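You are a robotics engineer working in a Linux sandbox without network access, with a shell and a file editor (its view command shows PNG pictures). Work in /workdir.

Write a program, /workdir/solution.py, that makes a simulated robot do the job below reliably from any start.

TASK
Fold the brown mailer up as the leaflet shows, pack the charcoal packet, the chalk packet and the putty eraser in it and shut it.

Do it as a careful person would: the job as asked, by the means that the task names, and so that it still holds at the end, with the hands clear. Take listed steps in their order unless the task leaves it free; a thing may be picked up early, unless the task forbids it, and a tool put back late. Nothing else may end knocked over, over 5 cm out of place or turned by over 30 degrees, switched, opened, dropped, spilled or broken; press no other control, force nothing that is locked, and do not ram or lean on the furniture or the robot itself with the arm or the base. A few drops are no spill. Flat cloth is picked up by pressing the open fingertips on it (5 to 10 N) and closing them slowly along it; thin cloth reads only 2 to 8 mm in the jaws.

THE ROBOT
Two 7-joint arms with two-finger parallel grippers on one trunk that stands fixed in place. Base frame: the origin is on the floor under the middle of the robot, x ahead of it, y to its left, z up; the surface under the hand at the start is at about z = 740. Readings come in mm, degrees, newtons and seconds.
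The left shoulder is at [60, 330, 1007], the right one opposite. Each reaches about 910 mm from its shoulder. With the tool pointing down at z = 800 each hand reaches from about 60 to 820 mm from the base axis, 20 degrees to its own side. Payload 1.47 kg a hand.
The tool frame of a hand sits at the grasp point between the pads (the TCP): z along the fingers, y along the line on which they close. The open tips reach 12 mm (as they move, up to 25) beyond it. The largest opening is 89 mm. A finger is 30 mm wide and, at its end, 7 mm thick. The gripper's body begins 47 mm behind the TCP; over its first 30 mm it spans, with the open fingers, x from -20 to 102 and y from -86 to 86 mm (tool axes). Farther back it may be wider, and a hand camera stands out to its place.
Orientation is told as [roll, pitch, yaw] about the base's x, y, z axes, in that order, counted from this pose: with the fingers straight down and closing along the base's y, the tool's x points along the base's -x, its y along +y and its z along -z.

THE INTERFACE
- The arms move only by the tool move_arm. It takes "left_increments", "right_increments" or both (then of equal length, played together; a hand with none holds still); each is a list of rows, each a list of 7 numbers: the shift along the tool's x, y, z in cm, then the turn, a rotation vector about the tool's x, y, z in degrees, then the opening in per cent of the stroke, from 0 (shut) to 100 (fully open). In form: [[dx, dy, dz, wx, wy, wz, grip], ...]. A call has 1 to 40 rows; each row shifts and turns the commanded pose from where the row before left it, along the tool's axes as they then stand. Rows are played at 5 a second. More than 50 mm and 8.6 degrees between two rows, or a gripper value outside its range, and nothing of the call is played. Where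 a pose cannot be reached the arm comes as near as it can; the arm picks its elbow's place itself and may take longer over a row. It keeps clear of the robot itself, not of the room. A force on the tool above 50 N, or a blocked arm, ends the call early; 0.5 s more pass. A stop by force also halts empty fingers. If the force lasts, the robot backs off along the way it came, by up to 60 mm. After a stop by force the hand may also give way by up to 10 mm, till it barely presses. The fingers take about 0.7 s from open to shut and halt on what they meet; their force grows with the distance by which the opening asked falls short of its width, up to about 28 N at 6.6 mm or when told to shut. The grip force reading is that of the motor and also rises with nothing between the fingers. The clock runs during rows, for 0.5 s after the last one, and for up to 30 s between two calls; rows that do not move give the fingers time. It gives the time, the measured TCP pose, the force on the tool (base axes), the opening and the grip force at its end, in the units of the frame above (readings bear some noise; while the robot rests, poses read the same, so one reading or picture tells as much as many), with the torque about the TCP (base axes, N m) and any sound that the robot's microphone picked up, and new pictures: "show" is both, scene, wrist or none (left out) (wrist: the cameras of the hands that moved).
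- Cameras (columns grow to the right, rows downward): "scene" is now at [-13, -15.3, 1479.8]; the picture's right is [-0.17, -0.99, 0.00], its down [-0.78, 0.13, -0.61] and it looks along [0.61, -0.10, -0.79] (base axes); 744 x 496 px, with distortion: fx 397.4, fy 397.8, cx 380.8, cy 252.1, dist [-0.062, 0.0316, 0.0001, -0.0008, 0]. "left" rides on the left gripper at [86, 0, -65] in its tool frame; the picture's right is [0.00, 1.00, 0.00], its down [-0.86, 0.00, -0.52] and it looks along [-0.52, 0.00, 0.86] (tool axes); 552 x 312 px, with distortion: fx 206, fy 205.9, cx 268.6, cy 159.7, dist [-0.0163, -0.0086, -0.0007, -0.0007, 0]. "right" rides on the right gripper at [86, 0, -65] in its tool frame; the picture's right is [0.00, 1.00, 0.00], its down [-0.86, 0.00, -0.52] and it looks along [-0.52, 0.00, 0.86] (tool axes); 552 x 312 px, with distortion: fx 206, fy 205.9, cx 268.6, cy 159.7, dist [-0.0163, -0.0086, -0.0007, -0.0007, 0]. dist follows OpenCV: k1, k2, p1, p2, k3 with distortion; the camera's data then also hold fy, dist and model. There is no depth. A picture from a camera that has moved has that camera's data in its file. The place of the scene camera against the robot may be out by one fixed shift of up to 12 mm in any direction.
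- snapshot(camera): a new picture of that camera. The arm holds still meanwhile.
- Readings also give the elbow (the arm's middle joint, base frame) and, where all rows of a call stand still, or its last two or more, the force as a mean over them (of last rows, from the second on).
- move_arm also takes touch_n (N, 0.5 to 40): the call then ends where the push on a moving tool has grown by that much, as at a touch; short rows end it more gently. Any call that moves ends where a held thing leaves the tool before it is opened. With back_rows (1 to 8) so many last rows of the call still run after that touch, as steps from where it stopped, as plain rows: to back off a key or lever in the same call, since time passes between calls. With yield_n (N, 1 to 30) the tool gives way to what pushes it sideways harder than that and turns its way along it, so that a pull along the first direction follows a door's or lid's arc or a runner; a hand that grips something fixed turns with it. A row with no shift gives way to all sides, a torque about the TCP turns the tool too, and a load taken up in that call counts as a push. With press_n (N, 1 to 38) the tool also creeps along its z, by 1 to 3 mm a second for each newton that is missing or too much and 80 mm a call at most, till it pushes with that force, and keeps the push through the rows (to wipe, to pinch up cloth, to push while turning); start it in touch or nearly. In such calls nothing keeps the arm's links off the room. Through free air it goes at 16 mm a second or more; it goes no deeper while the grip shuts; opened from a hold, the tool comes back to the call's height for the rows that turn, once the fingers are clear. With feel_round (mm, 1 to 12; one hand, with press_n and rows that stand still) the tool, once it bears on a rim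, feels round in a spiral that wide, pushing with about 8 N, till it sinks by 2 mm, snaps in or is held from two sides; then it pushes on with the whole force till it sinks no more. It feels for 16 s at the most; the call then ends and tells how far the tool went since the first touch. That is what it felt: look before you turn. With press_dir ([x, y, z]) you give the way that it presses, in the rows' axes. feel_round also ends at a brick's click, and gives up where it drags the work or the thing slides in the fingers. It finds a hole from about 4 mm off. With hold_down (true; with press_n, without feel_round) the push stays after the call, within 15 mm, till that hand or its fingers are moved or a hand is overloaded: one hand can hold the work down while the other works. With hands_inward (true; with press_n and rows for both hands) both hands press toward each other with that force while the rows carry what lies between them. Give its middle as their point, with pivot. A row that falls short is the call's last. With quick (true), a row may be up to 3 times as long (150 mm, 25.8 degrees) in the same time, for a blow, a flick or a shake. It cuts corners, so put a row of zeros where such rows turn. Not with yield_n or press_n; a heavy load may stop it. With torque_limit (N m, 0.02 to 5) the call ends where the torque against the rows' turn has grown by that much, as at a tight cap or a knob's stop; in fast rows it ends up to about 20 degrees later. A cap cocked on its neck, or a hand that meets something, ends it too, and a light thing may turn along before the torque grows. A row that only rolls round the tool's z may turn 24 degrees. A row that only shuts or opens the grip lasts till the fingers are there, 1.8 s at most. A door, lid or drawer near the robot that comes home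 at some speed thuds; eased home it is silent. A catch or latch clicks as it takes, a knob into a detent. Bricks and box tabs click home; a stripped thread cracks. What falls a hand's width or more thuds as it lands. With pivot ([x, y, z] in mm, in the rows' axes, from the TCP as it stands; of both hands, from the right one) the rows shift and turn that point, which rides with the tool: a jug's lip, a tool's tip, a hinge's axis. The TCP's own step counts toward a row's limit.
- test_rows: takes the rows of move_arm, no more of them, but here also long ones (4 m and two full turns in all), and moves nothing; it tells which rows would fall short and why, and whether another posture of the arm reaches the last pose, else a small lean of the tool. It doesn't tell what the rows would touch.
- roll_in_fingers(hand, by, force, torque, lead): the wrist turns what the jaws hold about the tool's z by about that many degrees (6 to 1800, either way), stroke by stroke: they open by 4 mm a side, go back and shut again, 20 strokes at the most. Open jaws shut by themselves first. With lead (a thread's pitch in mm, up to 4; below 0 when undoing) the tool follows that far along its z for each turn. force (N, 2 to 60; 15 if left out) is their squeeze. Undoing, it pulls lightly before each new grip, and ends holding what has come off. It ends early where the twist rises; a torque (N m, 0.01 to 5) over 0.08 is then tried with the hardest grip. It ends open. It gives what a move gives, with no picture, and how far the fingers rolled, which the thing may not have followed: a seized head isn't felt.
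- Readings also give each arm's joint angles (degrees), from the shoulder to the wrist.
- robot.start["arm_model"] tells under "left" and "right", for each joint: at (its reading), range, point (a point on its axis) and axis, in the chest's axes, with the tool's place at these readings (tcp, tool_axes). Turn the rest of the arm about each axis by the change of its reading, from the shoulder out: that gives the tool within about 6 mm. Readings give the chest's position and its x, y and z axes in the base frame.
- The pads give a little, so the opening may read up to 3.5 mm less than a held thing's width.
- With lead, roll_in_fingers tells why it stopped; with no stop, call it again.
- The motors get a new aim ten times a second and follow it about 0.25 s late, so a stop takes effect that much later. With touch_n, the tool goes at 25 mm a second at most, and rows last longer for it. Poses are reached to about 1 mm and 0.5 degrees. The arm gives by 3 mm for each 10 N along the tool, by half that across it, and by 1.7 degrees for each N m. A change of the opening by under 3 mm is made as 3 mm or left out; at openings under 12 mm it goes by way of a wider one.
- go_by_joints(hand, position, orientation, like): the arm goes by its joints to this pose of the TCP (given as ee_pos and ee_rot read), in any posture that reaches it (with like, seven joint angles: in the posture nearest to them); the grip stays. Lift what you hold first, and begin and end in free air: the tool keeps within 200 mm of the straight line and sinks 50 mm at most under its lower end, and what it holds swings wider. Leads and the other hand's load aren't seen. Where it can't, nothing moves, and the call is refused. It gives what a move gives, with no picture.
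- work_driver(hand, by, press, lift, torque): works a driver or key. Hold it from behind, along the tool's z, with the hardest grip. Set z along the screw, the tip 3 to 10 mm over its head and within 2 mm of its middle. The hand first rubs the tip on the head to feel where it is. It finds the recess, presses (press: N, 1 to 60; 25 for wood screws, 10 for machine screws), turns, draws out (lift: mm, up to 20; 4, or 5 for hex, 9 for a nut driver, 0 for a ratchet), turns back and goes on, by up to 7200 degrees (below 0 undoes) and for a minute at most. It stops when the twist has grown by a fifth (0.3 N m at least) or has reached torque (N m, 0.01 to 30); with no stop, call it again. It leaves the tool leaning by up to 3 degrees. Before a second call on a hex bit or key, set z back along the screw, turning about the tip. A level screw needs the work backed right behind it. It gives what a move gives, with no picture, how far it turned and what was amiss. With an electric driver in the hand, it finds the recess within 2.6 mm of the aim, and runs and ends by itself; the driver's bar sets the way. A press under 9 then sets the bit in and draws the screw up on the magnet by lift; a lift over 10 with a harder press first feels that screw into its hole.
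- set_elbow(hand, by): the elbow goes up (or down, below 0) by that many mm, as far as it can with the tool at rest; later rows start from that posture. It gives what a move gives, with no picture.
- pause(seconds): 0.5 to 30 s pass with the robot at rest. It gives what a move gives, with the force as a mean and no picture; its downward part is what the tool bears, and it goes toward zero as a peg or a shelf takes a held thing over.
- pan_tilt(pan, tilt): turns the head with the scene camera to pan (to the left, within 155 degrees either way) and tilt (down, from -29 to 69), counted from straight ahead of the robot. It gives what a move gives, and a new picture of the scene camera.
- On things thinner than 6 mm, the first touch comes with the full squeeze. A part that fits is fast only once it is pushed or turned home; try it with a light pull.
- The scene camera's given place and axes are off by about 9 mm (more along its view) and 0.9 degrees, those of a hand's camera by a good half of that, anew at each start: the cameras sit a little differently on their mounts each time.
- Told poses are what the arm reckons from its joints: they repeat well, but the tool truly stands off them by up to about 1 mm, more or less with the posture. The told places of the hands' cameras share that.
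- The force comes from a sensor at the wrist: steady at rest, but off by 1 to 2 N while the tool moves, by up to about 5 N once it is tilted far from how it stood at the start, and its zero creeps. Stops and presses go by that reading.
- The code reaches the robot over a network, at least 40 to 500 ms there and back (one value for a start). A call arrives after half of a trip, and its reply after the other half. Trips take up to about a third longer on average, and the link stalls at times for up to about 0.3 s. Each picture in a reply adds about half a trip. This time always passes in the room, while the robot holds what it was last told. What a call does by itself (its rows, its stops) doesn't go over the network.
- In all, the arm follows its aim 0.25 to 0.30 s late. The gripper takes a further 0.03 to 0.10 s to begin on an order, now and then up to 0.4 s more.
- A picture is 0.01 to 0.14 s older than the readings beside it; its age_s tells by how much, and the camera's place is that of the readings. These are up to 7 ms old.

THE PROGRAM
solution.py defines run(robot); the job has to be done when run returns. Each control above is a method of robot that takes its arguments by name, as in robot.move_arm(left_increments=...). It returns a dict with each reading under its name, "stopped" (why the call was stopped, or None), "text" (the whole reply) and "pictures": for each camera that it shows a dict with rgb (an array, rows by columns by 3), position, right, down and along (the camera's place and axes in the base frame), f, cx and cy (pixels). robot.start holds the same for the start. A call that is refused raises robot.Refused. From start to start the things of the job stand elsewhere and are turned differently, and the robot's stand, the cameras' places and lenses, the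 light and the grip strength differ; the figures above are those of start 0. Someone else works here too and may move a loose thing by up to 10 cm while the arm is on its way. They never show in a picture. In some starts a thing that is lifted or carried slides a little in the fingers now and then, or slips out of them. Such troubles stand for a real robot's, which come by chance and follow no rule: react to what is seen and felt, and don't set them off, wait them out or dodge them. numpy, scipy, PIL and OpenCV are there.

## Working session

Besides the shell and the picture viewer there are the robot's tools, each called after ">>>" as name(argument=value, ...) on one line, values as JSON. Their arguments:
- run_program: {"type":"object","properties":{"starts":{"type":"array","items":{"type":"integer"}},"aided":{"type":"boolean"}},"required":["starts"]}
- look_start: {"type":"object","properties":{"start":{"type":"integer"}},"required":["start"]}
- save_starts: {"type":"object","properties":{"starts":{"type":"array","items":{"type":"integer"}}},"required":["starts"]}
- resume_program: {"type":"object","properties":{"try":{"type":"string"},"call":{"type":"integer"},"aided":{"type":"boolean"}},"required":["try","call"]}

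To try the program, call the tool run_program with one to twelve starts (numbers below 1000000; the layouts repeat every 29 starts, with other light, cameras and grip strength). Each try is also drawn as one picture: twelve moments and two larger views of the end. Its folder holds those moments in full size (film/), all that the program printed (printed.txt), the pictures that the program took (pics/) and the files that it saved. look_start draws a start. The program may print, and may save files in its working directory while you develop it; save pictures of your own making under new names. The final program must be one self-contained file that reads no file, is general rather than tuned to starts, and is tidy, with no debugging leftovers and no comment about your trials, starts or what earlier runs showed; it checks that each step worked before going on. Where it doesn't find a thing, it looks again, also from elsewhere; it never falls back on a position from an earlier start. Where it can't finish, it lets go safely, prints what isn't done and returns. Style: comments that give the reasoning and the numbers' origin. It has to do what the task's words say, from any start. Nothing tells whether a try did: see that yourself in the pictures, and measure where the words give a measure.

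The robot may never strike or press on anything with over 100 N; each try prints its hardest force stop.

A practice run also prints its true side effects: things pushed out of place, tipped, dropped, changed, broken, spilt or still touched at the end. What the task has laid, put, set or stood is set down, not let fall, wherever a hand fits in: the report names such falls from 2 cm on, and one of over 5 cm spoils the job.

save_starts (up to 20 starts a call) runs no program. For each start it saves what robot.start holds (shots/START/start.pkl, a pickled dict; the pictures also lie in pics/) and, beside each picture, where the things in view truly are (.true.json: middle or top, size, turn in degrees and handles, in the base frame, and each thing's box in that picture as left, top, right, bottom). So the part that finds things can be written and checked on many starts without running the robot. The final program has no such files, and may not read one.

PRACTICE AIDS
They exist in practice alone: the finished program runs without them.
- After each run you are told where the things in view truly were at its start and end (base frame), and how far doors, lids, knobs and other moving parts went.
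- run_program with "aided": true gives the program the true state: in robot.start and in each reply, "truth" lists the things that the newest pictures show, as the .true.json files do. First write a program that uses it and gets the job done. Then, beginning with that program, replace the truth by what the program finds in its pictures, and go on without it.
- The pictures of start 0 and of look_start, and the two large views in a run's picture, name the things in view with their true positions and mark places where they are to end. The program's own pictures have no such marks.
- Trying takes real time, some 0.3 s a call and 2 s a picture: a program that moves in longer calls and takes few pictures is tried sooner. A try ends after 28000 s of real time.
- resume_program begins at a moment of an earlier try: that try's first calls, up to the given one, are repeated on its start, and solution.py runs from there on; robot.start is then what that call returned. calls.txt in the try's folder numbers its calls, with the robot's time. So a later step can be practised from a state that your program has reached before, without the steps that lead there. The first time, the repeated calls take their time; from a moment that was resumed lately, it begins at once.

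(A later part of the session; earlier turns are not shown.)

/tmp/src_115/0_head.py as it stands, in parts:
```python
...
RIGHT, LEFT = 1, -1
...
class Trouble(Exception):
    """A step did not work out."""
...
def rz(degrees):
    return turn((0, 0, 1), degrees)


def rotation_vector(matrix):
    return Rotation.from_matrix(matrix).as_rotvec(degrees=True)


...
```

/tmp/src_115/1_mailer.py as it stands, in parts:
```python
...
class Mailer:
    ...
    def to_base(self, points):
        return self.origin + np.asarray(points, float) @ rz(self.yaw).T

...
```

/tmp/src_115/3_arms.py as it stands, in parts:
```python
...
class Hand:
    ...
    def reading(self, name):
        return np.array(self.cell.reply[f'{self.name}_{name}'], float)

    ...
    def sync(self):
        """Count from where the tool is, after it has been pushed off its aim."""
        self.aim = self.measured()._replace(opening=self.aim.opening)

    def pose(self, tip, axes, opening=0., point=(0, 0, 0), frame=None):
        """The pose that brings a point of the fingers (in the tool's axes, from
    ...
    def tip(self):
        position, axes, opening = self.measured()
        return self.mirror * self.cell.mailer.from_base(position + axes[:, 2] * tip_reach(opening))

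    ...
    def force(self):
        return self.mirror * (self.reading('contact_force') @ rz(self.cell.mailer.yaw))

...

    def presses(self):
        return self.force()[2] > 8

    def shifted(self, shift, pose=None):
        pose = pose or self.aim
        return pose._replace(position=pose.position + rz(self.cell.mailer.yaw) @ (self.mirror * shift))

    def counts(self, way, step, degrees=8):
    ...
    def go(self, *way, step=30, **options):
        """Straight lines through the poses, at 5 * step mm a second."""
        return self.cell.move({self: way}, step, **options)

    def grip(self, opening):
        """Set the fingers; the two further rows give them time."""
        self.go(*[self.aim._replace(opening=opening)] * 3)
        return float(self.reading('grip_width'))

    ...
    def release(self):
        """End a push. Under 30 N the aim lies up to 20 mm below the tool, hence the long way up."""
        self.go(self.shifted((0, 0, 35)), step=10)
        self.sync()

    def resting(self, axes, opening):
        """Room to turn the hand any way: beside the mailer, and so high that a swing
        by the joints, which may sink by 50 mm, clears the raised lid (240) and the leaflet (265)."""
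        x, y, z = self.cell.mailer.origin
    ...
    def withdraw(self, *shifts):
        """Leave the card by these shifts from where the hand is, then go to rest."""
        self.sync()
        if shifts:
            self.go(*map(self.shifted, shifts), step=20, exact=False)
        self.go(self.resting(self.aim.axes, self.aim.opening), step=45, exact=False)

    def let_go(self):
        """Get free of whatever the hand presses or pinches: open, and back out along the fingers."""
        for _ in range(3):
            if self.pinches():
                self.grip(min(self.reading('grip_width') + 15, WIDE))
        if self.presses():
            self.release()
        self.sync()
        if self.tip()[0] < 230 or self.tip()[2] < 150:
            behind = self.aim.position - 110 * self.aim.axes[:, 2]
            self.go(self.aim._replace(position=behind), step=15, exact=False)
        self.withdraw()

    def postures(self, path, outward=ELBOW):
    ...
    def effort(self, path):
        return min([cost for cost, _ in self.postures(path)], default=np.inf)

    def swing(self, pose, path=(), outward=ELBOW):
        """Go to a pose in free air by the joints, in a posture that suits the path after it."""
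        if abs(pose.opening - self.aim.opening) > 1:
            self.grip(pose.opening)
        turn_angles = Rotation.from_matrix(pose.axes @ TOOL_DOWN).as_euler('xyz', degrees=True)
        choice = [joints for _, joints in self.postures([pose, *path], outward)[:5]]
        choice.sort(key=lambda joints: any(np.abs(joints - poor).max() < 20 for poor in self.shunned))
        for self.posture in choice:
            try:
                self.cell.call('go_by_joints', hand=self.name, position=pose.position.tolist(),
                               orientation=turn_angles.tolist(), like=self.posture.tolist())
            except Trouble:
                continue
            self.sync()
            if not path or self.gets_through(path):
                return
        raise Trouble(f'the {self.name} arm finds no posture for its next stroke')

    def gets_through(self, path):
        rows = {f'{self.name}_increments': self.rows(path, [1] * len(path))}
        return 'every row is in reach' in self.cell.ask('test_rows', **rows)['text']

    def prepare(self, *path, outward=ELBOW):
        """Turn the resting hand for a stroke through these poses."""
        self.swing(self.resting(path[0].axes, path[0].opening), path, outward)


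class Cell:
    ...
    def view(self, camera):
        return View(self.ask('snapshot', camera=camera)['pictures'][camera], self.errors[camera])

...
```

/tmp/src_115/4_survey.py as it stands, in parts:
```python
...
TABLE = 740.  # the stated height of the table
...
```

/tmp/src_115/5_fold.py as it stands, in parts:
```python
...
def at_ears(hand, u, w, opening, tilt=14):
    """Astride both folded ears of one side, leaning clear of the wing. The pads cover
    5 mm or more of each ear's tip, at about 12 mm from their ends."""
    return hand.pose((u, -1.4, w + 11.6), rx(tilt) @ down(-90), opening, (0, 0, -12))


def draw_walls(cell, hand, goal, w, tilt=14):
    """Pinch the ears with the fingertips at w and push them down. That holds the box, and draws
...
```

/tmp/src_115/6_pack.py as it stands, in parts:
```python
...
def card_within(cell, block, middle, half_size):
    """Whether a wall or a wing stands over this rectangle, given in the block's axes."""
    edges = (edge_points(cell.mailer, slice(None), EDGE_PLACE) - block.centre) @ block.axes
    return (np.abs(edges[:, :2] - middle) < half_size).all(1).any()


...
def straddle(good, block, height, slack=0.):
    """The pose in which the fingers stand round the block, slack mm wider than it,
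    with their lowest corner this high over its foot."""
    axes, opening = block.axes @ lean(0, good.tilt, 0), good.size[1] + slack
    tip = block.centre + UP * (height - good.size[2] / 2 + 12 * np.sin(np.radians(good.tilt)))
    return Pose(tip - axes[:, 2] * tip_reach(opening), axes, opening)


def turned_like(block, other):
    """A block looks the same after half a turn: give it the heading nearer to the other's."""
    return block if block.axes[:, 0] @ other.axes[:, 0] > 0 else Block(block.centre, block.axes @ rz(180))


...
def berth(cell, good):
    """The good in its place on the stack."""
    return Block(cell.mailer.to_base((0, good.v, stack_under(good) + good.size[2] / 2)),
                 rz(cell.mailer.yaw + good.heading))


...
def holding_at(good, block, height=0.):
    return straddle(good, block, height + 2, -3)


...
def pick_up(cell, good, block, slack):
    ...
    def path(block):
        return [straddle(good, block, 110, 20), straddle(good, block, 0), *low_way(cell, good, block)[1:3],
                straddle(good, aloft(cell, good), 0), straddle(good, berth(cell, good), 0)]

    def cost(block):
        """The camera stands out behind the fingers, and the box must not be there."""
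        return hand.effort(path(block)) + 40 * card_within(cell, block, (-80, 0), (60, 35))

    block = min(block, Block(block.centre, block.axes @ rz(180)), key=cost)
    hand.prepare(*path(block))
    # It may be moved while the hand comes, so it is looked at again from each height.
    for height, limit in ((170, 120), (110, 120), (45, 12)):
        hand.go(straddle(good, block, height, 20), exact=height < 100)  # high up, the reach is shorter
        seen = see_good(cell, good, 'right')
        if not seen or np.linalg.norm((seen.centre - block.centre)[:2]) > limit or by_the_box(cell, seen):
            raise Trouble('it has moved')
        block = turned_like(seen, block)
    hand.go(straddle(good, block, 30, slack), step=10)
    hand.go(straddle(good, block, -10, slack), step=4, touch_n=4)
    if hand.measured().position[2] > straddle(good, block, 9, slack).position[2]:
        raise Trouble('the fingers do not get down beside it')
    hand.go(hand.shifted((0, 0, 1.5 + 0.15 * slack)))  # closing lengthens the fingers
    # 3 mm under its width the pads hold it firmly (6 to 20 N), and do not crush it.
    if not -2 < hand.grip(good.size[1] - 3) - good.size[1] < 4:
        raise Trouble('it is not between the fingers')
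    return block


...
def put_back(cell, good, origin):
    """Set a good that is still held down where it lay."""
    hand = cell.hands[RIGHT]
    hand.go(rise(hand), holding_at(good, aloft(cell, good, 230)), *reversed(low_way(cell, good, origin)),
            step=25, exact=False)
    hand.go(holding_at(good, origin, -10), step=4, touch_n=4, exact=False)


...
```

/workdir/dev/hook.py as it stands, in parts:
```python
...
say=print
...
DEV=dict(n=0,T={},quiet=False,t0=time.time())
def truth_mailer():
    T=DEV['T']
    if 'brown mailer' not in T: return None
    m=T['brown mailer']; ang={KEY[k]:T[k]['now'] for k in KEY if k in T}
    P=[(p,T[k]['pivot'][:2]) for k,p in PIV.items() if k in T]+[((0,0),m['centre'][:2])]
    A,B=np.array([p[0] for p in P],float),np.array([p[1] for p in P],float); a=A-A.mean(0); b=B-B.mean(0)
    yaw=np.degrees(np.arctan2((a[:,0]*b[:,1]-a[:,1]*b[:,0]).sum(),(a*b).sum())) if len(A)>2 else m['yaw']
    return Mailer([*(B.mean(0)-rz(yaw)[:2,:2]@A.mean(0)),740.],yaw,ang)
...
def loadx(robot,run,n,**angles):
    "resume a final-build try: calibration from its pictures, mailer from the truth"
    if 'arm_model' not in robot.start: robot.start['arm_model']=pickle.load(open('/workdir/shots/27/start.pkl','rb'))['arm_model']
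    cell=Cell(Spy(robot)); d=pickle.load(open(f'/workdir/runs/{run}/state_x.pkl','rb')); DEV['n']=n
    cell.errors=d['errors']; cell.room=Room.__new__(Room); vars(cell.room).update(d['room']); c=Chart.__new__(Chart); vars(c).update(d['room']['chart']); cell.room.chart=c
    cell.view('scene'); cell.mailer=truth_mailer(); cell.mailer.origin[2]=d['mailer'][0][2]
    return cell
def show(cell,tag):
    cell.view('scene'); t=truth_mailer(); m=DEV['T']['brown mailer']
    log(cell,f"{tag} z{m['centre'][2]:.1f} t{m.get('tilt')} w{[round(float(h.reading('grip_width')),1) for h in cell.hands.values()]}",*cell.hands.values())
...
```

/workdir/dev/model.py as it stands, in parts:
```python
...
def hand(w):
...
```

```bash
cd /workdir; python3 - <<'E'
def sub(p,old,new):
    s=open(p).read(); assert s.count(old)==1,(p,old); open(p,'w').write(s.replace(old,new))
sub('src/6_pack.py','''        """The camera stands out behind the fingers, and the box must not be there."""
        return hand.effort(path(block)) + 40 * card_within(cell, block, (-80, 0), (60, 35))
''','''        """The camera stands out behind the fingers, and the box must not be there. Near half
        a turn, a degree more or less would send the wrist round the other way, against its stop."""
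        swivel = np.linalg.norm(rotation_vector(block.axes.T @ berth(cell, good).axes))
        return hand.effort(path(block)) + 40 * card_within(cell, block, (-80, 0), (60, 35)) + (swivel / 100) ** 5
''')
sub('src/6_pack.py','''        block = turned_like(seen, block)
    hand.go(straddle(good, block, 30, slack), step=10)
''','''        block = turned_like(seen, block)
    if not hand.gets_through(path(block)[1:]):
        raise Trouble('from where it lies now, this posture does not get it into the box')
    hand.go(straddle(good, block, 30, slack), step=10)
''')
sub('src/6_pack.py','''    hand.go(holding_at(good, origin, -10), step=4, touch_n=4, exact=False)
''','''    hand.go(hand.shifted((0, 0, -hand.tip()[2])), step=4, touch_n=4, exact=False)
''')
sub('src/3_arms.py','''        if self.tip()[0] < 230 or self.tip()[2] < 150:
            behind = self.aim.position - 110 * self.aim.axes[:, 2]
            self.go(self.aim._replace(position=behind), step=15, exact=False)
        self.withdraw()
''','''        if self.tip()[0] < 230 or self.is_low():
            behind = self.aim.position - 110 * self.aim.axes[:, 2]
            self.go(self.aim._replace(position=behind), step=15, exact=False)
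        self.withdraw()
        for _ in range(3):
            if self.is_low():  # the last joint is at its stop, and has to unwind on the way up
                axes = self.aim.axes @ rz(-30 * np.sign(self.reading('joint angles')[6]))
                self.go(self.shifted((0, 0, 40))._replace(axes=axes), step=10, exact=False)
                self.withdraw()
''')
sub('src/3_arms.py','''    def presses(self):
        return self.force()[2] > 8
''','''    def presses(self):
        return self.force()[2] > 8

    def is_low(self):
        """Too low for a swing by the joints, which may sink by 50 mm, to clear the box's walls."""
        return self.reading('ee_pos')[2] < TABLE + 150
''')
sub('src/3_arms.py','''        if abs(pose.opening - self.aim.opening) > 1:
            self.grip(pose.opening)
        turn_angles''','''        if self.cell.room and self.is_low():
            raise Trouble(f'the {self.name} hand has not got clear')
        if abs(pose.opening - self.aim.opening) > 1:
            self.grip(pose.opening)
        turn_angles''')
sub('src/3_arms.py','''            self.sync()
            if not path or self.gets_through(path):
''','''            self.sync()
            if self.cell.reply['stopped']:
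                raise Trouble(self.cell.reply['stopped'])
            if not path or self.gets_through(path):
''')
E
grep -h "go_b" runs/1[01]*/log.txt | sed 's/ *>[0-9]* //' | sed 's/[0-9.]\+/N/g' | cut -c1-200 | sort | uniq -c | sort -rn | head; ls runs | tail -1
./b.sh <<'E'
import os
def run(robot):
    DEV['aided']=True; DEV['loud']=True
    k=max(int(d.split('_')[0]) for d in os.listdir('/workdir/runs'))
    k=int(os.path.basename(os.getcwd()).split('_')[0]) if os.path.basename(os.getcwd())[:3].isdigit() else k
    OFF,W,GOAL=[(-2,25,82),(-3,25,82),(3,25,82),(4.5,25,82),(-4.5,19,76),(4.5,19,76)][(k-116)%6]
    say('EXP',k,OFF,W)
    cell=loadx(robot,'115_start4193',190); hand=cell.hands[LEFT]
    hand.prepare(at_ears(hand, 110, 150, 36), at_ears(hand, 96, 25, 36, 20), at_ears(hand, 90, 5, 0))
    hand.go(at_ears(hand, 110, 150, 36)); cell.view('scene'); cell.mailer=truth_mailer(); cell.mailer.origin=cell.mailer.to_base((0,OFF,0))
    hand.go(at_ears(hand, 96, 100, 36), step=15); show(cell,'above')
    try: draw_walls(cell,hand,GOAL,W)
    except Trouble as e: say('T',e)
    show(cell,'end'); hand.grip(36); show(cell,'open')
E
```

```text
115_start4392
```

>>> resume_program(try="115_start4193", call=190, aided=true)

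```text
start 4193: the program ran to its end; ended at 379 s after 30 calls; force stops 0; side effects: mailer left front ear is still touched; picture: runs/116_start4193/film.png
truly, at the start (base frame, mm): brown mailer middle [324.0, 181.0, 741.0], turned -110.0 degrees; charcoal packet middle [397.0, -120.0, 757.0], turned 45.0 degrees; brown mailer inside top [328.0, 180.0, 743.0], turned -110.0 degrees; chalk packet middle [455.0, -184.0, 757.0], turned 42.0 degrees; putty eraser middle [509.0, -245.0, 757.0], turned 39.0 degrees; goods board middle [452.0, -181.0, 750.0], turned 42.0 degrees; brown mailer right lid wing middle [449.0, 19.0, 741.0], turned to 0.0 degrees (shut 90.0, open 0.0); brown mailer left back ear middle [445.0, 257.0, 741.0], turned to 0.0 degrees (shut 90.0, open 0.0); brown mailer back wall middle [407.0, 151.0, 741.0], turned to -0.0 degrees (shut 90.0, open 0.0); brown mailer left outer wall middle [369.0, 303.0, 741.0], turned to -0.0 degrees (shut 90.0, open 0.0); brown mailer left lid wing middle [525.0, 223.0, 741.0], turned to 0.0 degrees (shut 90.0, open 0.0); brown mailer lid middle [488.0, 121.0, 741.0], turned to -0.0 degrees (shut 90.0, open 0.0); brown mailer left wall top middle [383.0, 341.0, 741.0], turned to 0.0 degrees (shut 90.0, open 0.0); brown mailer right back ear middle [366.0, 46.0, 741.0], turned to 0.0 degrees (shut 90.0, open 0.0); brown mailer left inner wall middle [397.0, 377.0, 741.0], turned to 0.0 degrees (shut 90.0, open 0.0); brown mailer left front ear middle [282.0, 317.0, 741.0], turned to -0.0 degrees (shut 90.0, open 0.0)
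truly, at the end (base frame, mm): brown mailer middle [432.0, 238.0, 741.0], turned -87.0 degrees; charcoal packet middle [397.0, -120.0, 757.0], turned 45.0 degrees; brown mailer inside top [436.0, 238.0, 743.0], turned -87.0 degrees; chalk packet middle [455.0, -184.0, 757.0], turned 42.0 degrees; putty eraser middle [509.0, -245.0, 757.0], turned 39.0 degrees; brown mailer left front ear middle [391.0, 328.0, 780.0], turned to 84.6 degrees (shut 90.0, open 0.0); brown mailer left back ear middle [464.0, 334.0, 781.0], turned to 78.2 degrees (shut 90.0, open 0.0); brown mailer left outer wall middle [424.0, 368.0, 742.0], turned to 0.3 degrees (shut 90.0, open 0.0); brown mailer left wall top middle [422.0, 407.0, 742.0], turned to -0.1 degrees (shut 90.0, open 0.0); brown mailer front wall middle [374.0, 234.0, 777.0], turned to 79.7 degrees (shut 90.0, open 0.0); brown mailer back wall middle [491.0, 241.0, 777.0], turned to 77.3 degrees (shut 90.0, open 0.0); brown mailer left lid wing middle [503.0, 351.0, 861.0], turned to 0.9 degrees (shut 90.0, open 0.0); brown mailer left inner wall middle [420.0, 446.0, 742.0], turned to 0.1 degrees (shut 90.0, open 0.0); brown mailer lid middle [510.0, 242.0, 862.0], turned to 0.6 degrees (shut 90.0, open 0.0); brown mailer right front ear middle [381.0, 122.0, 776.0], turned to 0.0 degrees (shut 90.0, open 0.0); brown mailer right back ear middle [498.0, 129.0, 776.0], turned to -1.3 degrees (shut 90.0, open 0.0)
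truly, parts that move: brown mailer right lid wing turns from 90 (shut) to 0 (open) degrees: 0 at the start, 0 to 0.1 on the way, 0.1 at the end; brown mailer left back ear turns from 90 (shut) to 0 (open) degrees: 0 at the start, -0.6 to 134.1 on the way, 78.2 at the end; brown mailer back wall turns from 90 (shut) to 0 (open) degrees: -0 at the start, -0 to 82.5 on the way, 77.3 at the end; brown mailer left outer wall turns from 90 (shut) to 0 (open) degrees: -0 at the start, -0 to 3.2 on the way, 0.3 at the end; brown mailer left lid wing turns from 90 (shut) to 0 (open) degrees: 0 at the start, 0 to 0.9 on the way, 0.9 at the end; brown mailer lid turns from 90 (shut) to 0 (open) degrees: -0 at the start, -0.5 to 7 on the way, 0.6 at the end; brown mailer left wall top turns from 90 (shut) to 0 (open) degrees: 0 at the start, -0.1 to 0.6 on the way, -0.1 at the end; brown mailer right back ear turns from 90 (shut) to 0 (open) degrees: 0 at the start, -1.3 to 0.1 on the way, -1.3 at the end
EXP 116 -2 25
[197] above z741.0 t0 w[0.0, 36.0] r[252.9 -54.1 318.5]F[-0.9  0.7  0.5] l[ 94.5   2.4 100.9]F[ 0.1  0.2 -0.1] B69 F68 Lbe78 Lfe84 d[-0.  2.] 0.0
[200] grip l 0 -> 3.1 25N
[204] look n287 s0.34  | B69 F68 Lbe85 Lfe85 d[-0.5 -0.2] -0.2
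      MOVED [6.  2.6] 0.3
[210] look n313 s0.35  | B80 F82 Lbe88 Lfe88 d[-0.2 -0.4] -0.1
[217] look n339 s0.30  | B82 F84 Lbe89 Lfe89 d[-0.2  0.2] -0.1
[218] end z742.0 t0 w[0.0, 3.1] r[249.9 -55.6 318.6]F[-0.8  0.7  0.3] l[90.9  2.3 11.7]F[-1.5  0.7  4.6] B82 F84 Lbe89 Lfe89 d[-0.9 -0.2] -0.5
[220] open z741.0 t0 w[0.0, 36.0] r[249.8 -55.6 318.6]F[-0.8  0.7  0.3] l[91.1  2.  11.8]F[-0.2  0.1  0. ] B77 F80 Lbe78 Lfe85 d[-1.2 -0.2] 0.1
```

>>> resume_program(try="115_start4193", call=190, aided=true)

```text
start 4193: the program ran to its end; ended at 378 s after 29 calls; force stops 0; side effects: mailer left front ear is still touched; picture: runs/117_start4193/film.png
truly, at the start (base frame, mm): brown mailer middle [324.0, 181.0, 741.0], turned -110.0 degrees; charcoal packet middle [397.0, -120.0, 757.0], turned 45.0 degrees; brown mailer inside top [328.0, 180.0, 743.0], turned -110.0 degrees; chalk packet middle [455.0, -184.0, 757.0], turned 42.0 degrees; putty eraser middle [509.0, -245.0, 757.0], turned 39.0 degrees; goods board middle [452.0, -181.0, 750.0], turned 42.0 degrees; brown mailer right lid wing middle [449.0, 19.0, 741.0], turned to 0.0 degrees (shut 90.0, open 0.0); brown mailer left back ear middle [445.0, 257.0, 741.0], turned to 0.0 degrees (shut 90.0, open 0.0); brown mailer back wall middle [407.0, 151.0, 741.0], turned to -0.0 degrees (shut 90.0, open 0.0); brown mailer left outer wall middle [369.0, 303.0, 741.0], turned to -0.0 degrees (shut 90.0, open 0.0); brown mailer left lid wing middle [525.0, 223.0, 741.0], turned to 0.0 degrees (shut 90.0, open 0.0); brown mailer lid middle [488.0, 121.0, 741.0], turned to -0.0 degrees (shut 90.0, open 0.0); brown mailer left wall top middle [383.0, 341.0, 741.0], turned to 0.0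 degrees (shut 90.0, open 0.0); brown mailer right back ear middle [366.0, 46.0, 741.0], turned to 0.0 degrees (shut 90.0, open 0.0); brown mailer left inner wall middle [397.0, 377.0, 741.0], turned to 0.0 degrees (shut 90.0, open 0.0); brown mailer left front ear middle [282.0, 317.0, 741.0], turned to -0.0 degrees (shut 90.0, open 0.0)
truly, at the end (base frame, mm): brown mailer middle [431.0, 239.0, 741.0], turned -87.0 degrees; charcoal packet middle [397.0, -120.0, 757.0], turned 45.0 degrees; brown mailer inside top [435.0, 240.0, 743.0], turned -87.0 degrees; chalk packet middle [455.0, -184.0, 757.0], turned 42.0 degrees; putty eraser middle [509.0, -245.0, 757.0], turned 39.0 degrees; brown mailer left front ear middle [391.0, 329.0, 780.0], turned to 84.4 degrees (shut 90.0, open 0.0); brown mailer left back ear middle [463.0, 336.0, 781.0], turned to 78.2 degrees (shut 90.0, open 0.0); brown mailer left outer wall middle [424.0, 369.0, 742.0], turned to 0.2 degrees (shut 90.0, open 0.0); brown mailer left wall top middle [422.0, 409.0, 742.0], turned to -0.1 degrees (shut 90.0, open 0.0); brown mailer front wall middle [374.0, 236.0, 777.0], turned to 79.7 degrees (shut 90.0, open 0.0); brown mailer back wall middle [491.0, 243.0, 777.0], turned to 77.3 degrees (shut 90.0, open 0.0); brown mailer left lid wing middle [503.0, 352.0, 861.0], turned to 0.9 degrees (shut 90.0, open 0.0); brown mailer left inner wall middle [420.0, 448.0, 742.0], turned to 0.1 degrees (shut 90.0, open 0.0); brown mailer lid middle [509.0, 244.0, 862.0], turned to 0.6 degrees (shut 90.0, open 0.0); brown mailer right front ear middle [380.0, 123.0, 776.0], turned to 0.0 degrees (shut 90.0, open 0.0); brown mailer right back ear middle [497.0, 130.0, 776.0], turned to -1.3 degrees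 (shut 90.0, open 0.0)
truly, parts that move: brown mailer right lid wing turns from 90 (shut) to 0 (open) degrees: 0 at the start, 0 to 0.1 on the way, 0.1 at the end; brown mailer left back ear turns from 90 (shut) to 0 (open) degrees: 0 at the start, 0 to 88.5 on the way, 78.2 at the end; brown mailer back wall turns from 90 (shut) to 0 (open) degrees: -0 at the start, -0 to 82.3 on the way, 77.3 at the end; brown mailer left outer wall turns from 90 (shut) to 0 (open) degrees: -0 at the start, -0 to 0.2 on the way, 0.2 at the end; brown mailer left lid wing turns from 90 (shut) to 0 (open) degrees: 0 at the start, 0 to 0.9 on the way, 0.9 at the end; brown mailer lid turns from 90 (shut) to 0 (open) degrees: -0 at the start, -0 to 0.7 on the way, 0.6 at the end; brown mailer left wall top turns from 90 (shut) to 0 (open) degrees: 0 at the start, -0.1 to 0 on the way, -0.1 at the end; brown mailer right back ear turns from 90 (shut) to 0 (open) degrees: 0 at the start, -1.3 to 0 on the way, -1.3 at the end
EXP 117 -3 25
[197] above z741.0 t0 w[0.0, 36.0] r[252.9 -53.1 318.5]F[-0.9  0.8  0.2] l[ 96.4   1.7 100.1]F[0.2 0.4 0. ] B69 F68 Lbe78 Lfe84 d[-0.  3.] 0.0
[200] grip l 0 -> 3.1 25N
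[204] look n298 s0.35  | B69 F68 Lbe85 Lfe84 d[-0.8 -0.2] 0.2
      MOVED [4.1 3.7] 0.3
[210] look n309 s0.30  | B79 F81 Lbe88 Lfe87 d[-0.8 -0.2] -0.1
[216] look n336 s0.30  | B82 F85 Lbe88 Lfe88 d[-0.8  0.1] -0.2
[217] end z742.0 t0 w[0.0, 3.1] r[251.4 -54.5 318.6]F[-0.6  0.7  0.2] l[91.3  1.5 11.6]F[-1.7  0.8  5.2] B82 F85 Lbe88 Lfe88 d[-0.8  0.1] -0.2
[219] open z741.0 t0 w[0.0, 36.0] r[251.3 -54.4 318.6]F[-0.6  0.7  0.1] l[91.4  1.2 11.8]F[-0.2  0.3  0.1] B77 F80 Lbe78 Lfe84 d[-0.8 -0.3] 0.0
```

>>> resume_program(try="115_start4193", call=190, aided=true)

```text
start 4193: the program ran to its end; ended at 396 s after 50 calls; force stops 0; side effects: none; picture: runs/118_start4193/film.png
truly, at the start (base frame, mm): brown mailer middle [324.0, 181.0, 741.0], turned -110.0 degrees; charcoal packet middle [397.0, -120.0, 757.0], turned 45.0 degrees; brown mailer inside top [328.0, 180.0, 743.0], turned -110.0 degrees; chalk packet middle [455.0, -184.0, 757.0], turned 42.0 degrees; putty eraser middle [509.0, -245.0, 757.0], turned 39.0 degrees; goods board middle [452.0, -181.0, 750.0], turned 42.0 degrees; brown mailer right lid wing middle [449.0, 19.0, 741.0], turned to 0.0 degrees (shut 90.0, open 0.0); brown mailer left back ear middle [445.0, 257.0, 741.0], turned to 0.0 degrees (shut 90.0, open 0.0); brown mailer back wall middle [407.0, 151.0, 741.0], turned to -0.0 degrees (shut 90.0, open 0.0); brown mailer left outer wall middle [369.0, 303.0, 741.0], turned to -0.0 degrees (shut 90.0, open 0.0); brown mailer left lid wing middle [525.0, 223.0, 741.0], turned to 0.0 degrees (shut 90.0, open 0.0); brown mailer lid middle [488.0, 121.0, 741.0], turned to -0.0 degrees (shut 90.0, open 0.0); brown mailer left wall top middle [383.0,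 341.0, 741.0], turned to 0.0 degrees (shut 90.0, open 0.0); brown mailer right back ear middle [366.0, 46.0, 741.0], turned to 0.0 degrees (shut 90.0, open 0.0); brown mailer left inner wall middle [397.0, 377.0, 741.0], turned to 0.0 degrees (shut 90.0, open 0.0); brown mailer left front ear middle [282.0, 317.0, 741.0], turned to -0.0 degrees (shut 90.0, open 0.0)
truly, at the end (base frame, mm): brown mailer middle [436.0, 237.0, 741.0], turned -84.0 degrees; charcoal packet middle [397.0, -120.0, 757.0], turned 45.0 degrees; brown mailer inside top [440.0, 238.0, 743.0], turned -84.0 degrees; chalk packet middle [455.0, -184.0, 757.0], turned 42.0 degrees; putty eraser middle [509.0, -245.0, 757.0], turned 39.0 degrees; brown mailer left back ear middle [465.0, 335.0, 781.0], turned to 78.2 degrees (shut 90.0, open 0.0); brown mailer left front ear middle [389.0, 326.0, 781.0], turned to 80.3 degrees (shut 90.0, open 0.0); brown mailer left outer wall middle [422.0, 367.0, 742.0], turned to 0.0 degrees (shut 90.0, open 0.0); brown mailer left wall top middle [418.0, 406.0, 742.0], turned to -0.1 degrees (shut 90.0, open 0.0); brown mailer back wall middle [497.0, 244.0, 777.0], turned to 75.3 degrees (shut 90.0, open 0.0); brown mailer front wall middle [377.0, 231.0, 777.0], turned to 76.4 degrees (shut 90.0, open 0.0); brown mailer left lid wing middle [506.0, 354.0, 860.0], turned to 0.9 degrees (shut 90.0, open 0.0); brown mailer left inner wall middle [414.0, 445.0, 742.0], turned to 0.1 degrees (shut 90.0, open 0.0); brown mailer lid middle [518.0, 246.0, 861.0], turned to 0.6 degrees (shut 90.0, open 0.0); brown mailer tuck flap middle [538.0, 248.0, 941.0], turned to -0.0 degrees (shut 90.0, open 0.0); brown mailer right back ear middle [509.0, 132.0, 775.0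], turned to -1.3 degrees (shut 90.0, open 0.0)
truly, parts that move: brown mailer right lid wing turns from 90 (shut) to 0 (open) degrees: 0 at the start, 0 to 0.1 on the way, 0.1 at the end; brown mailer left back ear turns from 90 (shut) to 0 (open) degrees: 0 at the start, 0 to 88.9 on the way, 78.2 at the end; brown mailer back wall turns from 90 (shut) to 0 (open) degrees: -0 at the start, -0 to 75.6 on the way, 75.3 at the end; brown mailer left outer wall turns from 90 (shut) to 0 (open) degrees: -0 at the start, -0 to -0 on the way, 0 at the end; brown mailer left lid wing turns from 90 (shut) to 0 (open) degrees: 0 at the start, 0 to 0.9 on the way, 0.9 at the end; brown mailer lid turns from 90 (shut) to 0 (open) degrees: -0 at the start, -0 to 0.7 on the way, 0.6 at the end; brown mailer left wall top turns from 90 (shut) to 0 (open) degrees: 0 at the start, -0.1 to 0 on the way, -0.1 at the end; brown mailer right back ear turns from 90 (shut) to 0 (open) degrees: 0 at the start, -1.3 to 0 on the way, -1.3 at the end
EXP 118 3 25
[197] above z741.0 t0 w[0.0, 36.0] r[252.9 -59.1 318.5]F[-0.9  0.8  0.4] l[ 95.2   1.9 100.8]F[0.2 0.4 0. ] B69 F68 Lbe78 Lfe84 d[ 0. -3.] 0.0
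[200] grip l 0 -> 3.1 25N
[204] look n303 s0.37  | B70 F68 Lbe87 Lfe84 d[-0.4  0.1] -0.2
[210] look n305 s0.31  | B74 F75 Lbe88 Lfe84 d[-0.9  0.1] 0.0
[216] look n304 s0.32  | B75 F76 Lbe88 Lfe83 d[-0.8  0.2] -0.2
[222] look n304 s0.35  | B75 F76 Lbe88 Lfe83 d[-0.9  0.3] 0.0
[228] look n308 s0.32  | B75 F76 Lbe88 Lfe83 d[-1.   0.3] -0.0
[234] look n307 s0.28  | B75 F77 Lbe87 Lfe83 d[-0.9  0.2] -0.3
T the ears do not draw the long walls upright
[238] end z742.0 t0 w[0.0, 2.9] r[246.  -72.5 318.6]F[-0.6  1.1 -0.1] l[92.2  8.2 17.7]F[0.7 1.9 8.2] B76 F77 Lbe88 Lfe83 d[-0.6 -0.1] -0.5
[240] open z741.0 t0 w[0.0, 36.0] r[245.9 -72.4 318.6]F[-0.6  1.1  0. ] l[92.3  7.9 18. ]F[0.1 0.1 0. ] B75 F76 Lbe78 Lfe80 d[-0.7 -0.5] -0.2
```

>>> resume_program(try="115_start4193", call=190, aided=true)

```text
start 4193: the program ran to its end; ended at 395 s after 50 calls; force stops 0; side effects: none; picture: runs/119_start4193/film.png
truly, at the start (base frame, mm): brown mailer middle [324.0, 181.0, 741.0], turned -110.0 degrees; charcoal packet middle [397.0, -120.0, 757.0], turned 45.0 degrees; brown mailer inside top [328.0, 180.0, 743.0], turned -110.0 degrees; chalk packet middle [455.0, -184.0, 757.0], turned 42.0 degrees; putty eraser middle [509.0, -245.0, 757.0], turned 39.0 degrees; goods board middle [452.0, -181.0, 750.0], turned 42.0 degrees; brown mailer right lid wing middle [449.0, 19.0, 741.0], turned to 0.0 degrees (shut 90.0, open 0.0); brown mailer left back ear middle [445.0, 257.0, 741.0], turned to 0.0 degrees (shut 90.0, open 0.0); brown mailer back wall middle [407.0, 151.0, 741.0], turned to -0.0 degrees (shut 90.0, open 0.0); brown mailer left outer wall middle [369.0, 303.0, 741.0], turned to -0.0 degrees (shut 90.0, open 0.0); brown mailer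 left lid wing middle [525.0, 223.0, 741.0], turned to 0.0 degrees (shut 90.0, open 0.0); brown mailer lid middle [488.0, 121.0, 741.0], turned to -0.0 degrees (shut 90.0, open 0.0); brown mailer left wall top middle [383.0, 341.0, 741.0], turned to 0.0 degrees (shut 90.0, open 0.0); brown mailer right back ear middle [366.0, 46.0, 741.0], turned to 0.0 degrees (shut 90.0, open 0.0); brown mailer left inner wall middle [397.0, 377.0, 741.0], turned to 0.0 degrees (shut 90.0, open 0.0); brown mailer left front ear middle [282.0, 317.0, 741.0], turned to -0.0 degrees (shut 90.0, open 0.0)
truly, at the end (base frame, mm): brown mailer middle [436.0, 240.0, 741.0], turned -85.0 degrees; charcoal packet middle [397.0, -120.0, 757.0], turned 45.0 degrees; brown mailer inside top [440.0, 240.0, 743.0], turned -85.0 degrees; chalk packet middle [455.0, -184.0, 757.0], turned 42.0 degrees; putty eraser middle [509.0, -245.0, 757.0], turned 39.0 degrees; brown mailer left back ear middle [466.0, 337.0, 781.0], turned to 78.3 degrees (shut 90.0, open 0.0); brown mailer left front ear middle [390.0, 331.0, 781.0], turned to 79.3 degrees (shut 90.0, open 0.0); brown mailer left outer wall middle [425.0, 370.0, 742.0], turned to 0.0 degrees (shut 90.0, open 0.0); brown mailer left wall top middle [422.0, 409.0, 742.0], turned to -0.1 degrees (shut 90.0, open 0.0); brown mailer back wall middle [496.0, 245.0, 777.0], turned to 76.3 degrees (shut 90.0, open 0.0); brown mailer front wall middle [376.0, 235.0, 777.0], turned to 75.6 degrees (shut 90.0, open 0.0); brown mailer left lid wing middle [506.0, 355.0, 860.0], turned to 0.9 degrees (shut 90.0, open 0.0); brown mailer left inner wall middle [418.0, 448.0, 742.0], turned to 0.1 degrees (shut 90.0, open 0.0); brown mailer lid middle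 [516.0, 247.0, 861.0], turned to 0.6 degrees (shut 90.0, open 0.0); brown mailer tuck flap middle [535.0, 248.0, 942.0], turned to -0.0 degrees (shut 90.0, open 0.0); brown mailer right back ear middle [506.0, 133.0, 775.0], turned to -1.3 degrees (shut 90.0, open 0.0)
truly, parts that move: brown mailer right lid wing turns from 90 (shut) to 0 (open) degrees: 0 at the start, 0 to 0.1 on the way, 0.1 at the end; brown mailer left back ear turns from 90 (shut) to 0 (open) degrees: 0 at the start, 0 to 89.9 on the way, 78.3 at the end; brown mailer back wall turns from 90 (shut) to 0 (open) degrees: -0 at the start, -0 to 76.6 on the way, 76.3 at the end; brown mailer left outer wall turns from 90 (shut) to 0 (open) degrees: -0 at the start, -0 to 0.1 on the way, 0 at the end; brown mailer left lid wing turns from 90 (shut) to 0 (open) degrees: 0 at the start, 0 to 0.9 on the way, 0.9 at the end; brown mailer lid turns from 90 (shut) to 0 (open) degrees: -0 at the start, -0 to 0.7 on the way, 0.6 at the end; brown mailer left wall top turns from 90 (shut) to 0 (open) degrees: 0 at the start, -0.1 to 0 on the way, -0.1 at the end; brown mailer right back ear turns from 90 (shut) to 0 (open) degrees: 0 at the start, -1.3 to 0 on the way, -1.3 at the end
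EXP 119 4.5 25
[197] above z741.0 t0 w[0.0, 36.0] r[252.9 -60.6 318.5]F[-0.6  1.   0.2] l[ 97.2   2.1 100. ]F[0.3 0.4 0. ] B69 F68 Lbe78 Lfe84 d[-0.  -4.5] 0.0
[200] grip l 0 -> 2.9 25N
[204] look n308 s0.34  | B69 F68 Lbe89 Lfe83 d[-0.5 -0. ] -0.0
[210] look n298 s0.33  | B74 F74 Lbe89 Lfe83 d[-0.9  0.1] -0.2
[216] look n300 s0.29  | B76 F76 Lbe89 Lfe83 d[-0.6 -0.1] 0.0
[222] look n306 s0.35  | B76 F76 Lbe89 Lfe83 d[-0.5 -0.2] 0.1
[228] look n303 s0.33  | B76 F76 Lbe89 Lfe82 d[-0.6 -0. ] -0.5
[234] look n303 s0.33  | B76 F76 Lbe89 Lfe82 d[-0.7  0.3] -0.4
T the ears do not draw the long walls upright
[238] end z741.0 t0 w[0.0, 2.9] r[250.8 -65.7 318.5]F[-0.5  1.3  0.1] l[91.3  8.2 17.1]F[0.8 1.9 7.3] B76 F76 Lbe89 Lfe82 d[-0.7  0.3] -0.4
[240] open z741.0 t0 w[0.0, 36.0] r[250.6 -65.6 318.7]F[-0.5  1.2  0.1] l[91.4  7.9 17.4]F[ 0.1  0.1 -0.1] B76 F76 Lbe78 Lfe79 d[-0.7 -0.1] -0.1
```

>>> resume_program(try="115_start4193", call=190, aided=true)

```text
start 4193: the program ran to its end; ended at 374 s after 23 calls; force stops 0; side effects: mailer left front ear is still touched; picture: runs/120_start4193/film.png
truly, at the start (base frame, mm): brown mailer middle [324.0, 181.0, 741.0], turned -110.0 degrees; charcoal packet middle [397.0, -120.0, 757.0], turned 45.0 degrees; brown mailer inside top [328.0, 180.0, 743.0], turned -110.0 degrees; chalk packet middle [455.0, -184.0, 757.0], turned 42.0 degrees; putty eraser middle [509.0, -245.0, 757.0], turned 39.0 degrees; goods board middle [452.0, -181.0, 750.0], turned 42.0 degrees; brown mailer right lid wing middle [449.0, 19.0, 741.0], turned to 0.0 degrees (shut 90.0, open 0.0); brown mailer left back ear middle [445.0, 257.0, 741.0], turned to 0.0 degrees (shut 90.0, open 0.0); brown mailer back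 wall middle [407.0, 151.0, 741.0], turned to -0.0 degrees (shut 90.0, open 0.0); brown mailer left outer wall middle [369.0, 303.0, 741.0], turned to -0.0 degrees (shut 90.0, open 0.0); brown mailer left lid wing middle [525.0, 223.0, 741.0], turned to 0.0 degrees (shut 90.0, open 0.0); brown mailer lid middle [488.0, 121.0, 741.0], turned to -0.0 degrees (shut 90.0, open 0.0); brown mailer left wall top middle [383.0, 341.0, 741.0], turned to 0.0 degrees (shut 90.0, open 0.0); brown mailer right back ear middle [366.0, 46.0, 741.0], turned to 0.0 degrees (shut 90.0, open 0.0); brown mailer left inner wall middle [397.0, 377.0, 741.0], turned to 0.0 degrees (shut 90.0, open 0.0); brown mailer left front ear middle [282.0, 317.0, 741.0], turned to -0.0 degrees (shut 90.0, open 0.0)
truly, at the end (base frame, mm): brown mailer middle [433.0, 238.0, 741.0], turned -88.0 degrees; charcoal packet middle [397.0, -120.0, 757.0], turned 45.0 degrees; brown mailer inside top [437.0, 238.0, 743.0], turned -88.0 degrees; chalk packet middle [455.0, -184.0, 757.0], turned 42.0 degrees; putty eraser middle [509.0, -245.0, 757.0], turned 39.0 degrees; brown mailer left front ear middle [392.0, 327.0, 781.0], turned to 86.9 degrees (shut 90.0, open 0.0); brown mailer left back ear middle [466.0, 334.0, 781.0], turned to 78.2 degrees (shut 90.0, open 0.0); brown mailer left outer wall middle [428.0, 367.0, 742.0], turned to 0.1 degrees (shut 90.0, open 0.0); brown mailer left wall top middle [426.0, 407.0, 742.0], turned to -0.1 degrees (shut 90.0, open 0.0); brown mailer front wall middle [373.0, 235.0, 777.0], turned to 76.9 degrees (shut 90.0, open 0.0); brown mailer back wall middle [492.0, 240.0, 777.0], turned to 77.3 degrees (shut 90.0, open 0.0); brown mailer left inner wall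 middle [424.0, 446.0, 742.0], turned to 0.1 degrees (shut 90.0, open 0.0); brown mailer left lid wing middle [506.0, 349.0, 861.0], turned to 0.9 degrees (shut 90.0, open 0.0); brown mailer lid middle [511.0, 241.0, 862.0], turned to 0.6 degrees (shut 90.0, open 0.0); brown mailer right front ear middle [378.0, 123.0, 776.0], turned to 0.0 degrees (shut 90.0, open 0.0); brown mailer right back ear middle [497.0, 127.0, 776.0], turned to -1.3 degrees (shut 90.0, open 0.0)
truly, parts that move: brown mailer right lid wing turns from 90 (shut) to 0 (open) degrees: 0 at the start, 0 to 0.1 on the way, 0.1 at the end; brown mailer left back ear turns from 90 (shut) to 0 (open) degrees: 0 at the start, 0 to 89.5 on the way, 78.2 at the end; brown mailer back wall turns from 90 (shut) to 0 (open) degrees: -0 at the start, -0 to 78.2 on the way, 77.3 at the end; brown mailer left outer wall turns from 90 (shut) to 0 (open) degrees: -0 at the start, -0 to 0.1 on the way, 0.1 at the end; brown mailer left lid wing turns from 90 (shut) to 0 (open) degrees: 0 at the start, 0 to 0.9 on the way, 0.9 at the end; brown mailer lid turns from 90 (shut) to 0 (open) degrees: -0 at the start, -0 to 0.7 on the way, 0.6 at the end; brown mailer left wall top turns from 90 (shut) to 0 (open) degrees: 0 at the start, -0.1 to 0 on the way, -0.1 at the end; brown mailer right back ear turns from 90 (shut) to 0 (open) degrees: 0 at the start, -1.3 to 0 on the way, -1.3 at the end
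EXP 120 -4.5 19
[197] above z741.0 t0 w[0.0, 36.0] r[253.  -51.5 318.5]F[-0.6  0.9  0.4] l[ 94.6   1.8 100.5]F[ 0.1  0.2 -0.1] B69 F68 Lbe78 Lfe84 d[0.  4.5] 0.0
[200] grip l 0 -> 3.1 25N
[204] look n296 s0.33  | B69 F68 Lbe87 Lfe88 d[-0.7  0.1] 0.3
      MOVED [3.7 4. ] -0.4
[210] look n318 s0.29  | B78 F77 Lbe89 Lfe89 d[-0.7 -0.1] -0.2
[211] end z742.0 t0 w[0.0, 3.1] r[250.4 -53.7 318.6]F[-0.8  0.8  0.4] l[91.  -3.3 12.1]F[-0.9 -0.2  2.7] B78 F77 Lbe88 Lfe89 d[-0.7 -0.4] -0.3
[213] open z741.0 t0 w[0.0, 36.0] r[250.3 -53.7 318.6]F[-0.8  0.8  0.4] l[92.  -3.6 11.3]F[-0.1  0.1  1. ] B77 F77 Lbe78 Lfe87 d[-1.2 -0.5] -0.5
```

>>> resume_program(try="115_start4193", call=190, aided=true)

```text
start 4193: the program ran to its end; ended at 393 s after 50 calls; force stops 0; side effects: none; picture: runs/121_start4193/film.png
truly, at the start (base frame, mm): brown mailer middle [324.0, 181.0, 741.0], turned -110.0 degrees; charcoal packet middle [397.0, -120.0, 757.0], turned 45.0 degrees; brown mailer inside top [328.0, 180.0, 743.0], turned -110.0 degrees; chalk packet middle [455.0, -184.0, 757.0], turned 42.0 degrees; putty eraser middle [509.0, -245.0, 757.0], turned 39.0 degrees; goods board middle [452.0, -181.0, 750.0], turned 42.0 degrees; brown mailer right lid wing middle [449.0, 19.0, 741.0], turned to 0.0 degrees (shut 90.0, open 0.0); brown mailer left back ear middle [445.0, 257.0, 741.0], turned to 0.0 degrees (shut 90.0, open 0.0); brown mailer back wall middle [407.0, 151.0, 741.0], turned to -0.0 degrees (shut 90.0, open 0.0); brown mailer left outer wall middle [369.0, 303.0, 741.0], turned to -0.0 degrees (shut 90.0, open 0.0); brown mailer left lid wing middle [525.0, 223.0, 741.0], turned to 0.0 degrees (shut 90.0, open 0.0); brown mailer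 lid middle [488.0, 121.0, 741.0], turned to -0.0 degrees (shut 90.0, open 0.0); brown mailer left wall top middle [383.0, 341.0, 741.0], turned to 0.0 degrees (shut 90.0, open 0.0); brown mailer right back ear middle [366.0, 46.0, 741.0], turned to 0.0 degrees (shut 90.0, open 0.0); brown mailer left inner wall middle [397.0, 377.0, 741.0], turned to 0.0 degrees (shut 90.0, open 0.0); brown mailer left front ear middle [282.0, 317.0, 741.0], turned to -0.0 degrees (shut 90.0, open 0.0)
truly, at the end (base frame, mm): brown mailer middle [434.0, 240.0, 741.0], turned -86.0 degrees; charcoal packet middle [397.0, -120.0, 757.0], turned 45.0 degrees; brown mailer inside top [438.0, 241.0, 743.0], turned -86.0 degrees; chalk packet middle [455.0, -184.0, 757.0], turned 42.0 degrees; putty eraser middle [509.0, -245.0, 757.0], turned 39.0 degrees; brown mailer left back ear middle [469.0, 338.0, 782.0], turned to 78.2 degrees (shut 90.0, open 0.0); brown mailer left front ear middle [386.0, 330.0, 782.0], turned to 81.8 degrees (shut 90.0, open 0.0); brown mailer left outer wall middle [425.0, 370.0, 742.0], turned to 0.0 degrees (shut 90.0, open 0.0); brown mailer left wall top middle [422.0, 410.0, 742.0], turned to -0.1 degrees (shut 90.0, open 0.0); brown mailer back wall middle [498.0, 245.0, 776.0], turned to 70.9 degrees (shut 90.0, open 0.0); brown mailer front wall middle [371.0, 236.0, 776.0], turned to 70.4 degrees (shut 90.0, open 0.0); brown mailer left lid wing middle [517.0, 355.0, 857.0], turned to 0.9 degrees (shut 90.0, open 0.0); brown mailer left inner wall middle [419.0, 448.0, 742.0], turned to 0.1 degrees (shut 90.0, open 0.0); brown mailer lid middle [525.0, 247.0, 858.0], turned to 0.6 degrees (shut 90.0, open 0.0); brown mailer right back ear middle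 [506.0, 133.0, 774.0], turned to -1.3 degrees (shut 90.0, open 0.0); brown mailer tuck flap middle [552.0, 249.0, 936.0], turned to -0.0 degrees (shut 90.0, open 0.0)
truly, parts that move: brown mailer right lid wing turns from 90 (shut) to 0 (open) degrees: 0 at the start, 0 to 0.1 on the way, 0.1 at the end; brown mailer left back ear turns from 90 (shut) to 0 (open) degrees: 0 at the start, 0 to 90.8 on the way, 78.2 at the end; brown mailer back wall turns from 90 (shut) to 0 (open) degrees: -0 at the start, -0 to 71.4 on the way, 70.9 at the end; brown mailer left outer wall turns from 90 (shut) to 0 (open) degrees: -0 at the start, -0 to -0 on the way, 0 at the end; brown mailer left lid wing turns from 90 (shut) to 0 (open) degrees: 0 at the start, 0 to 0.9 on the way, 0.9 at the end; brown mailer lid turns from 90 (shut) to 0 (open) degrees: -0 at the start, -0 to 0.7 on the way, 0.6 at the end; brown mailer left wall top turns from 90 (shut) to 0 (open) degrees: 0 at the start, -0.1 to 0 on the way, -0.1 at the end; brown mailer right back ear turns from 90 (shut) to 0 (open) degrees: 0 at the start, -1.3 to 0 on the way, -1.3 at the end
EXP 121 4.5 19
[197] above z741.0 t0 w[0.0, 36.0] r[252.9 -60.6 318.5]F[-0.6  1.   0.2] l[ 97.2   2.1 100. ]F[0.3 0.4 0. ] B69 F68 Lbe78 Lfe84 d[-0.  -4.5] 0.0
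[200] grip l 0 -> 2.9 25N
[204] look n290 s0.37  | B69 F68 Lbe89 Lfe84 d[-0.9 -0.1] -0.1
[210] look n291 s0.33  | B70 F69 Lbe89 Lfe84 d[-0.6  0.3] -0.3
[216] look n291 s0.31  | B71 F70 Lbe89 Lfe84 d[-0.6  0.3] -0.3
[222] look n294 s0.34  | B71 F70 Lbe89 Lfe84 d[-0.6  0.3] -0.3
[228] look n292 s0.36  | B71 F70 Lbe89 Lfe84 d[-0.7  0.2] -0.2
[234] look n291 s0.31  | B71 F71 Lbe89 Lfe84 d[-0.7  0.2] -0.2
T the ears do not draw the long walls upright
[238] end z741.0 t0 w[0.0, 3.1] r[251.5 -61.6 318.7]F[-0.4  0.9 -0.2] l[90.9  7.7 17.8]F[ 0.1 -0.5  8.1] B71 F71 Lbe89 Lfe84 d[-0.7  0.2] -0.2
[240] open z741.0 t0 w[0.0, 36.0] r[251.6 -61.3 318.4]F[-0.5  1.  -0.1] l[90.9  7.2 18.2]F[-0.2 -0.   0.1] B71 F70 Lbe78 Lfe82 d[-0.5 -0. ] -0.1
```

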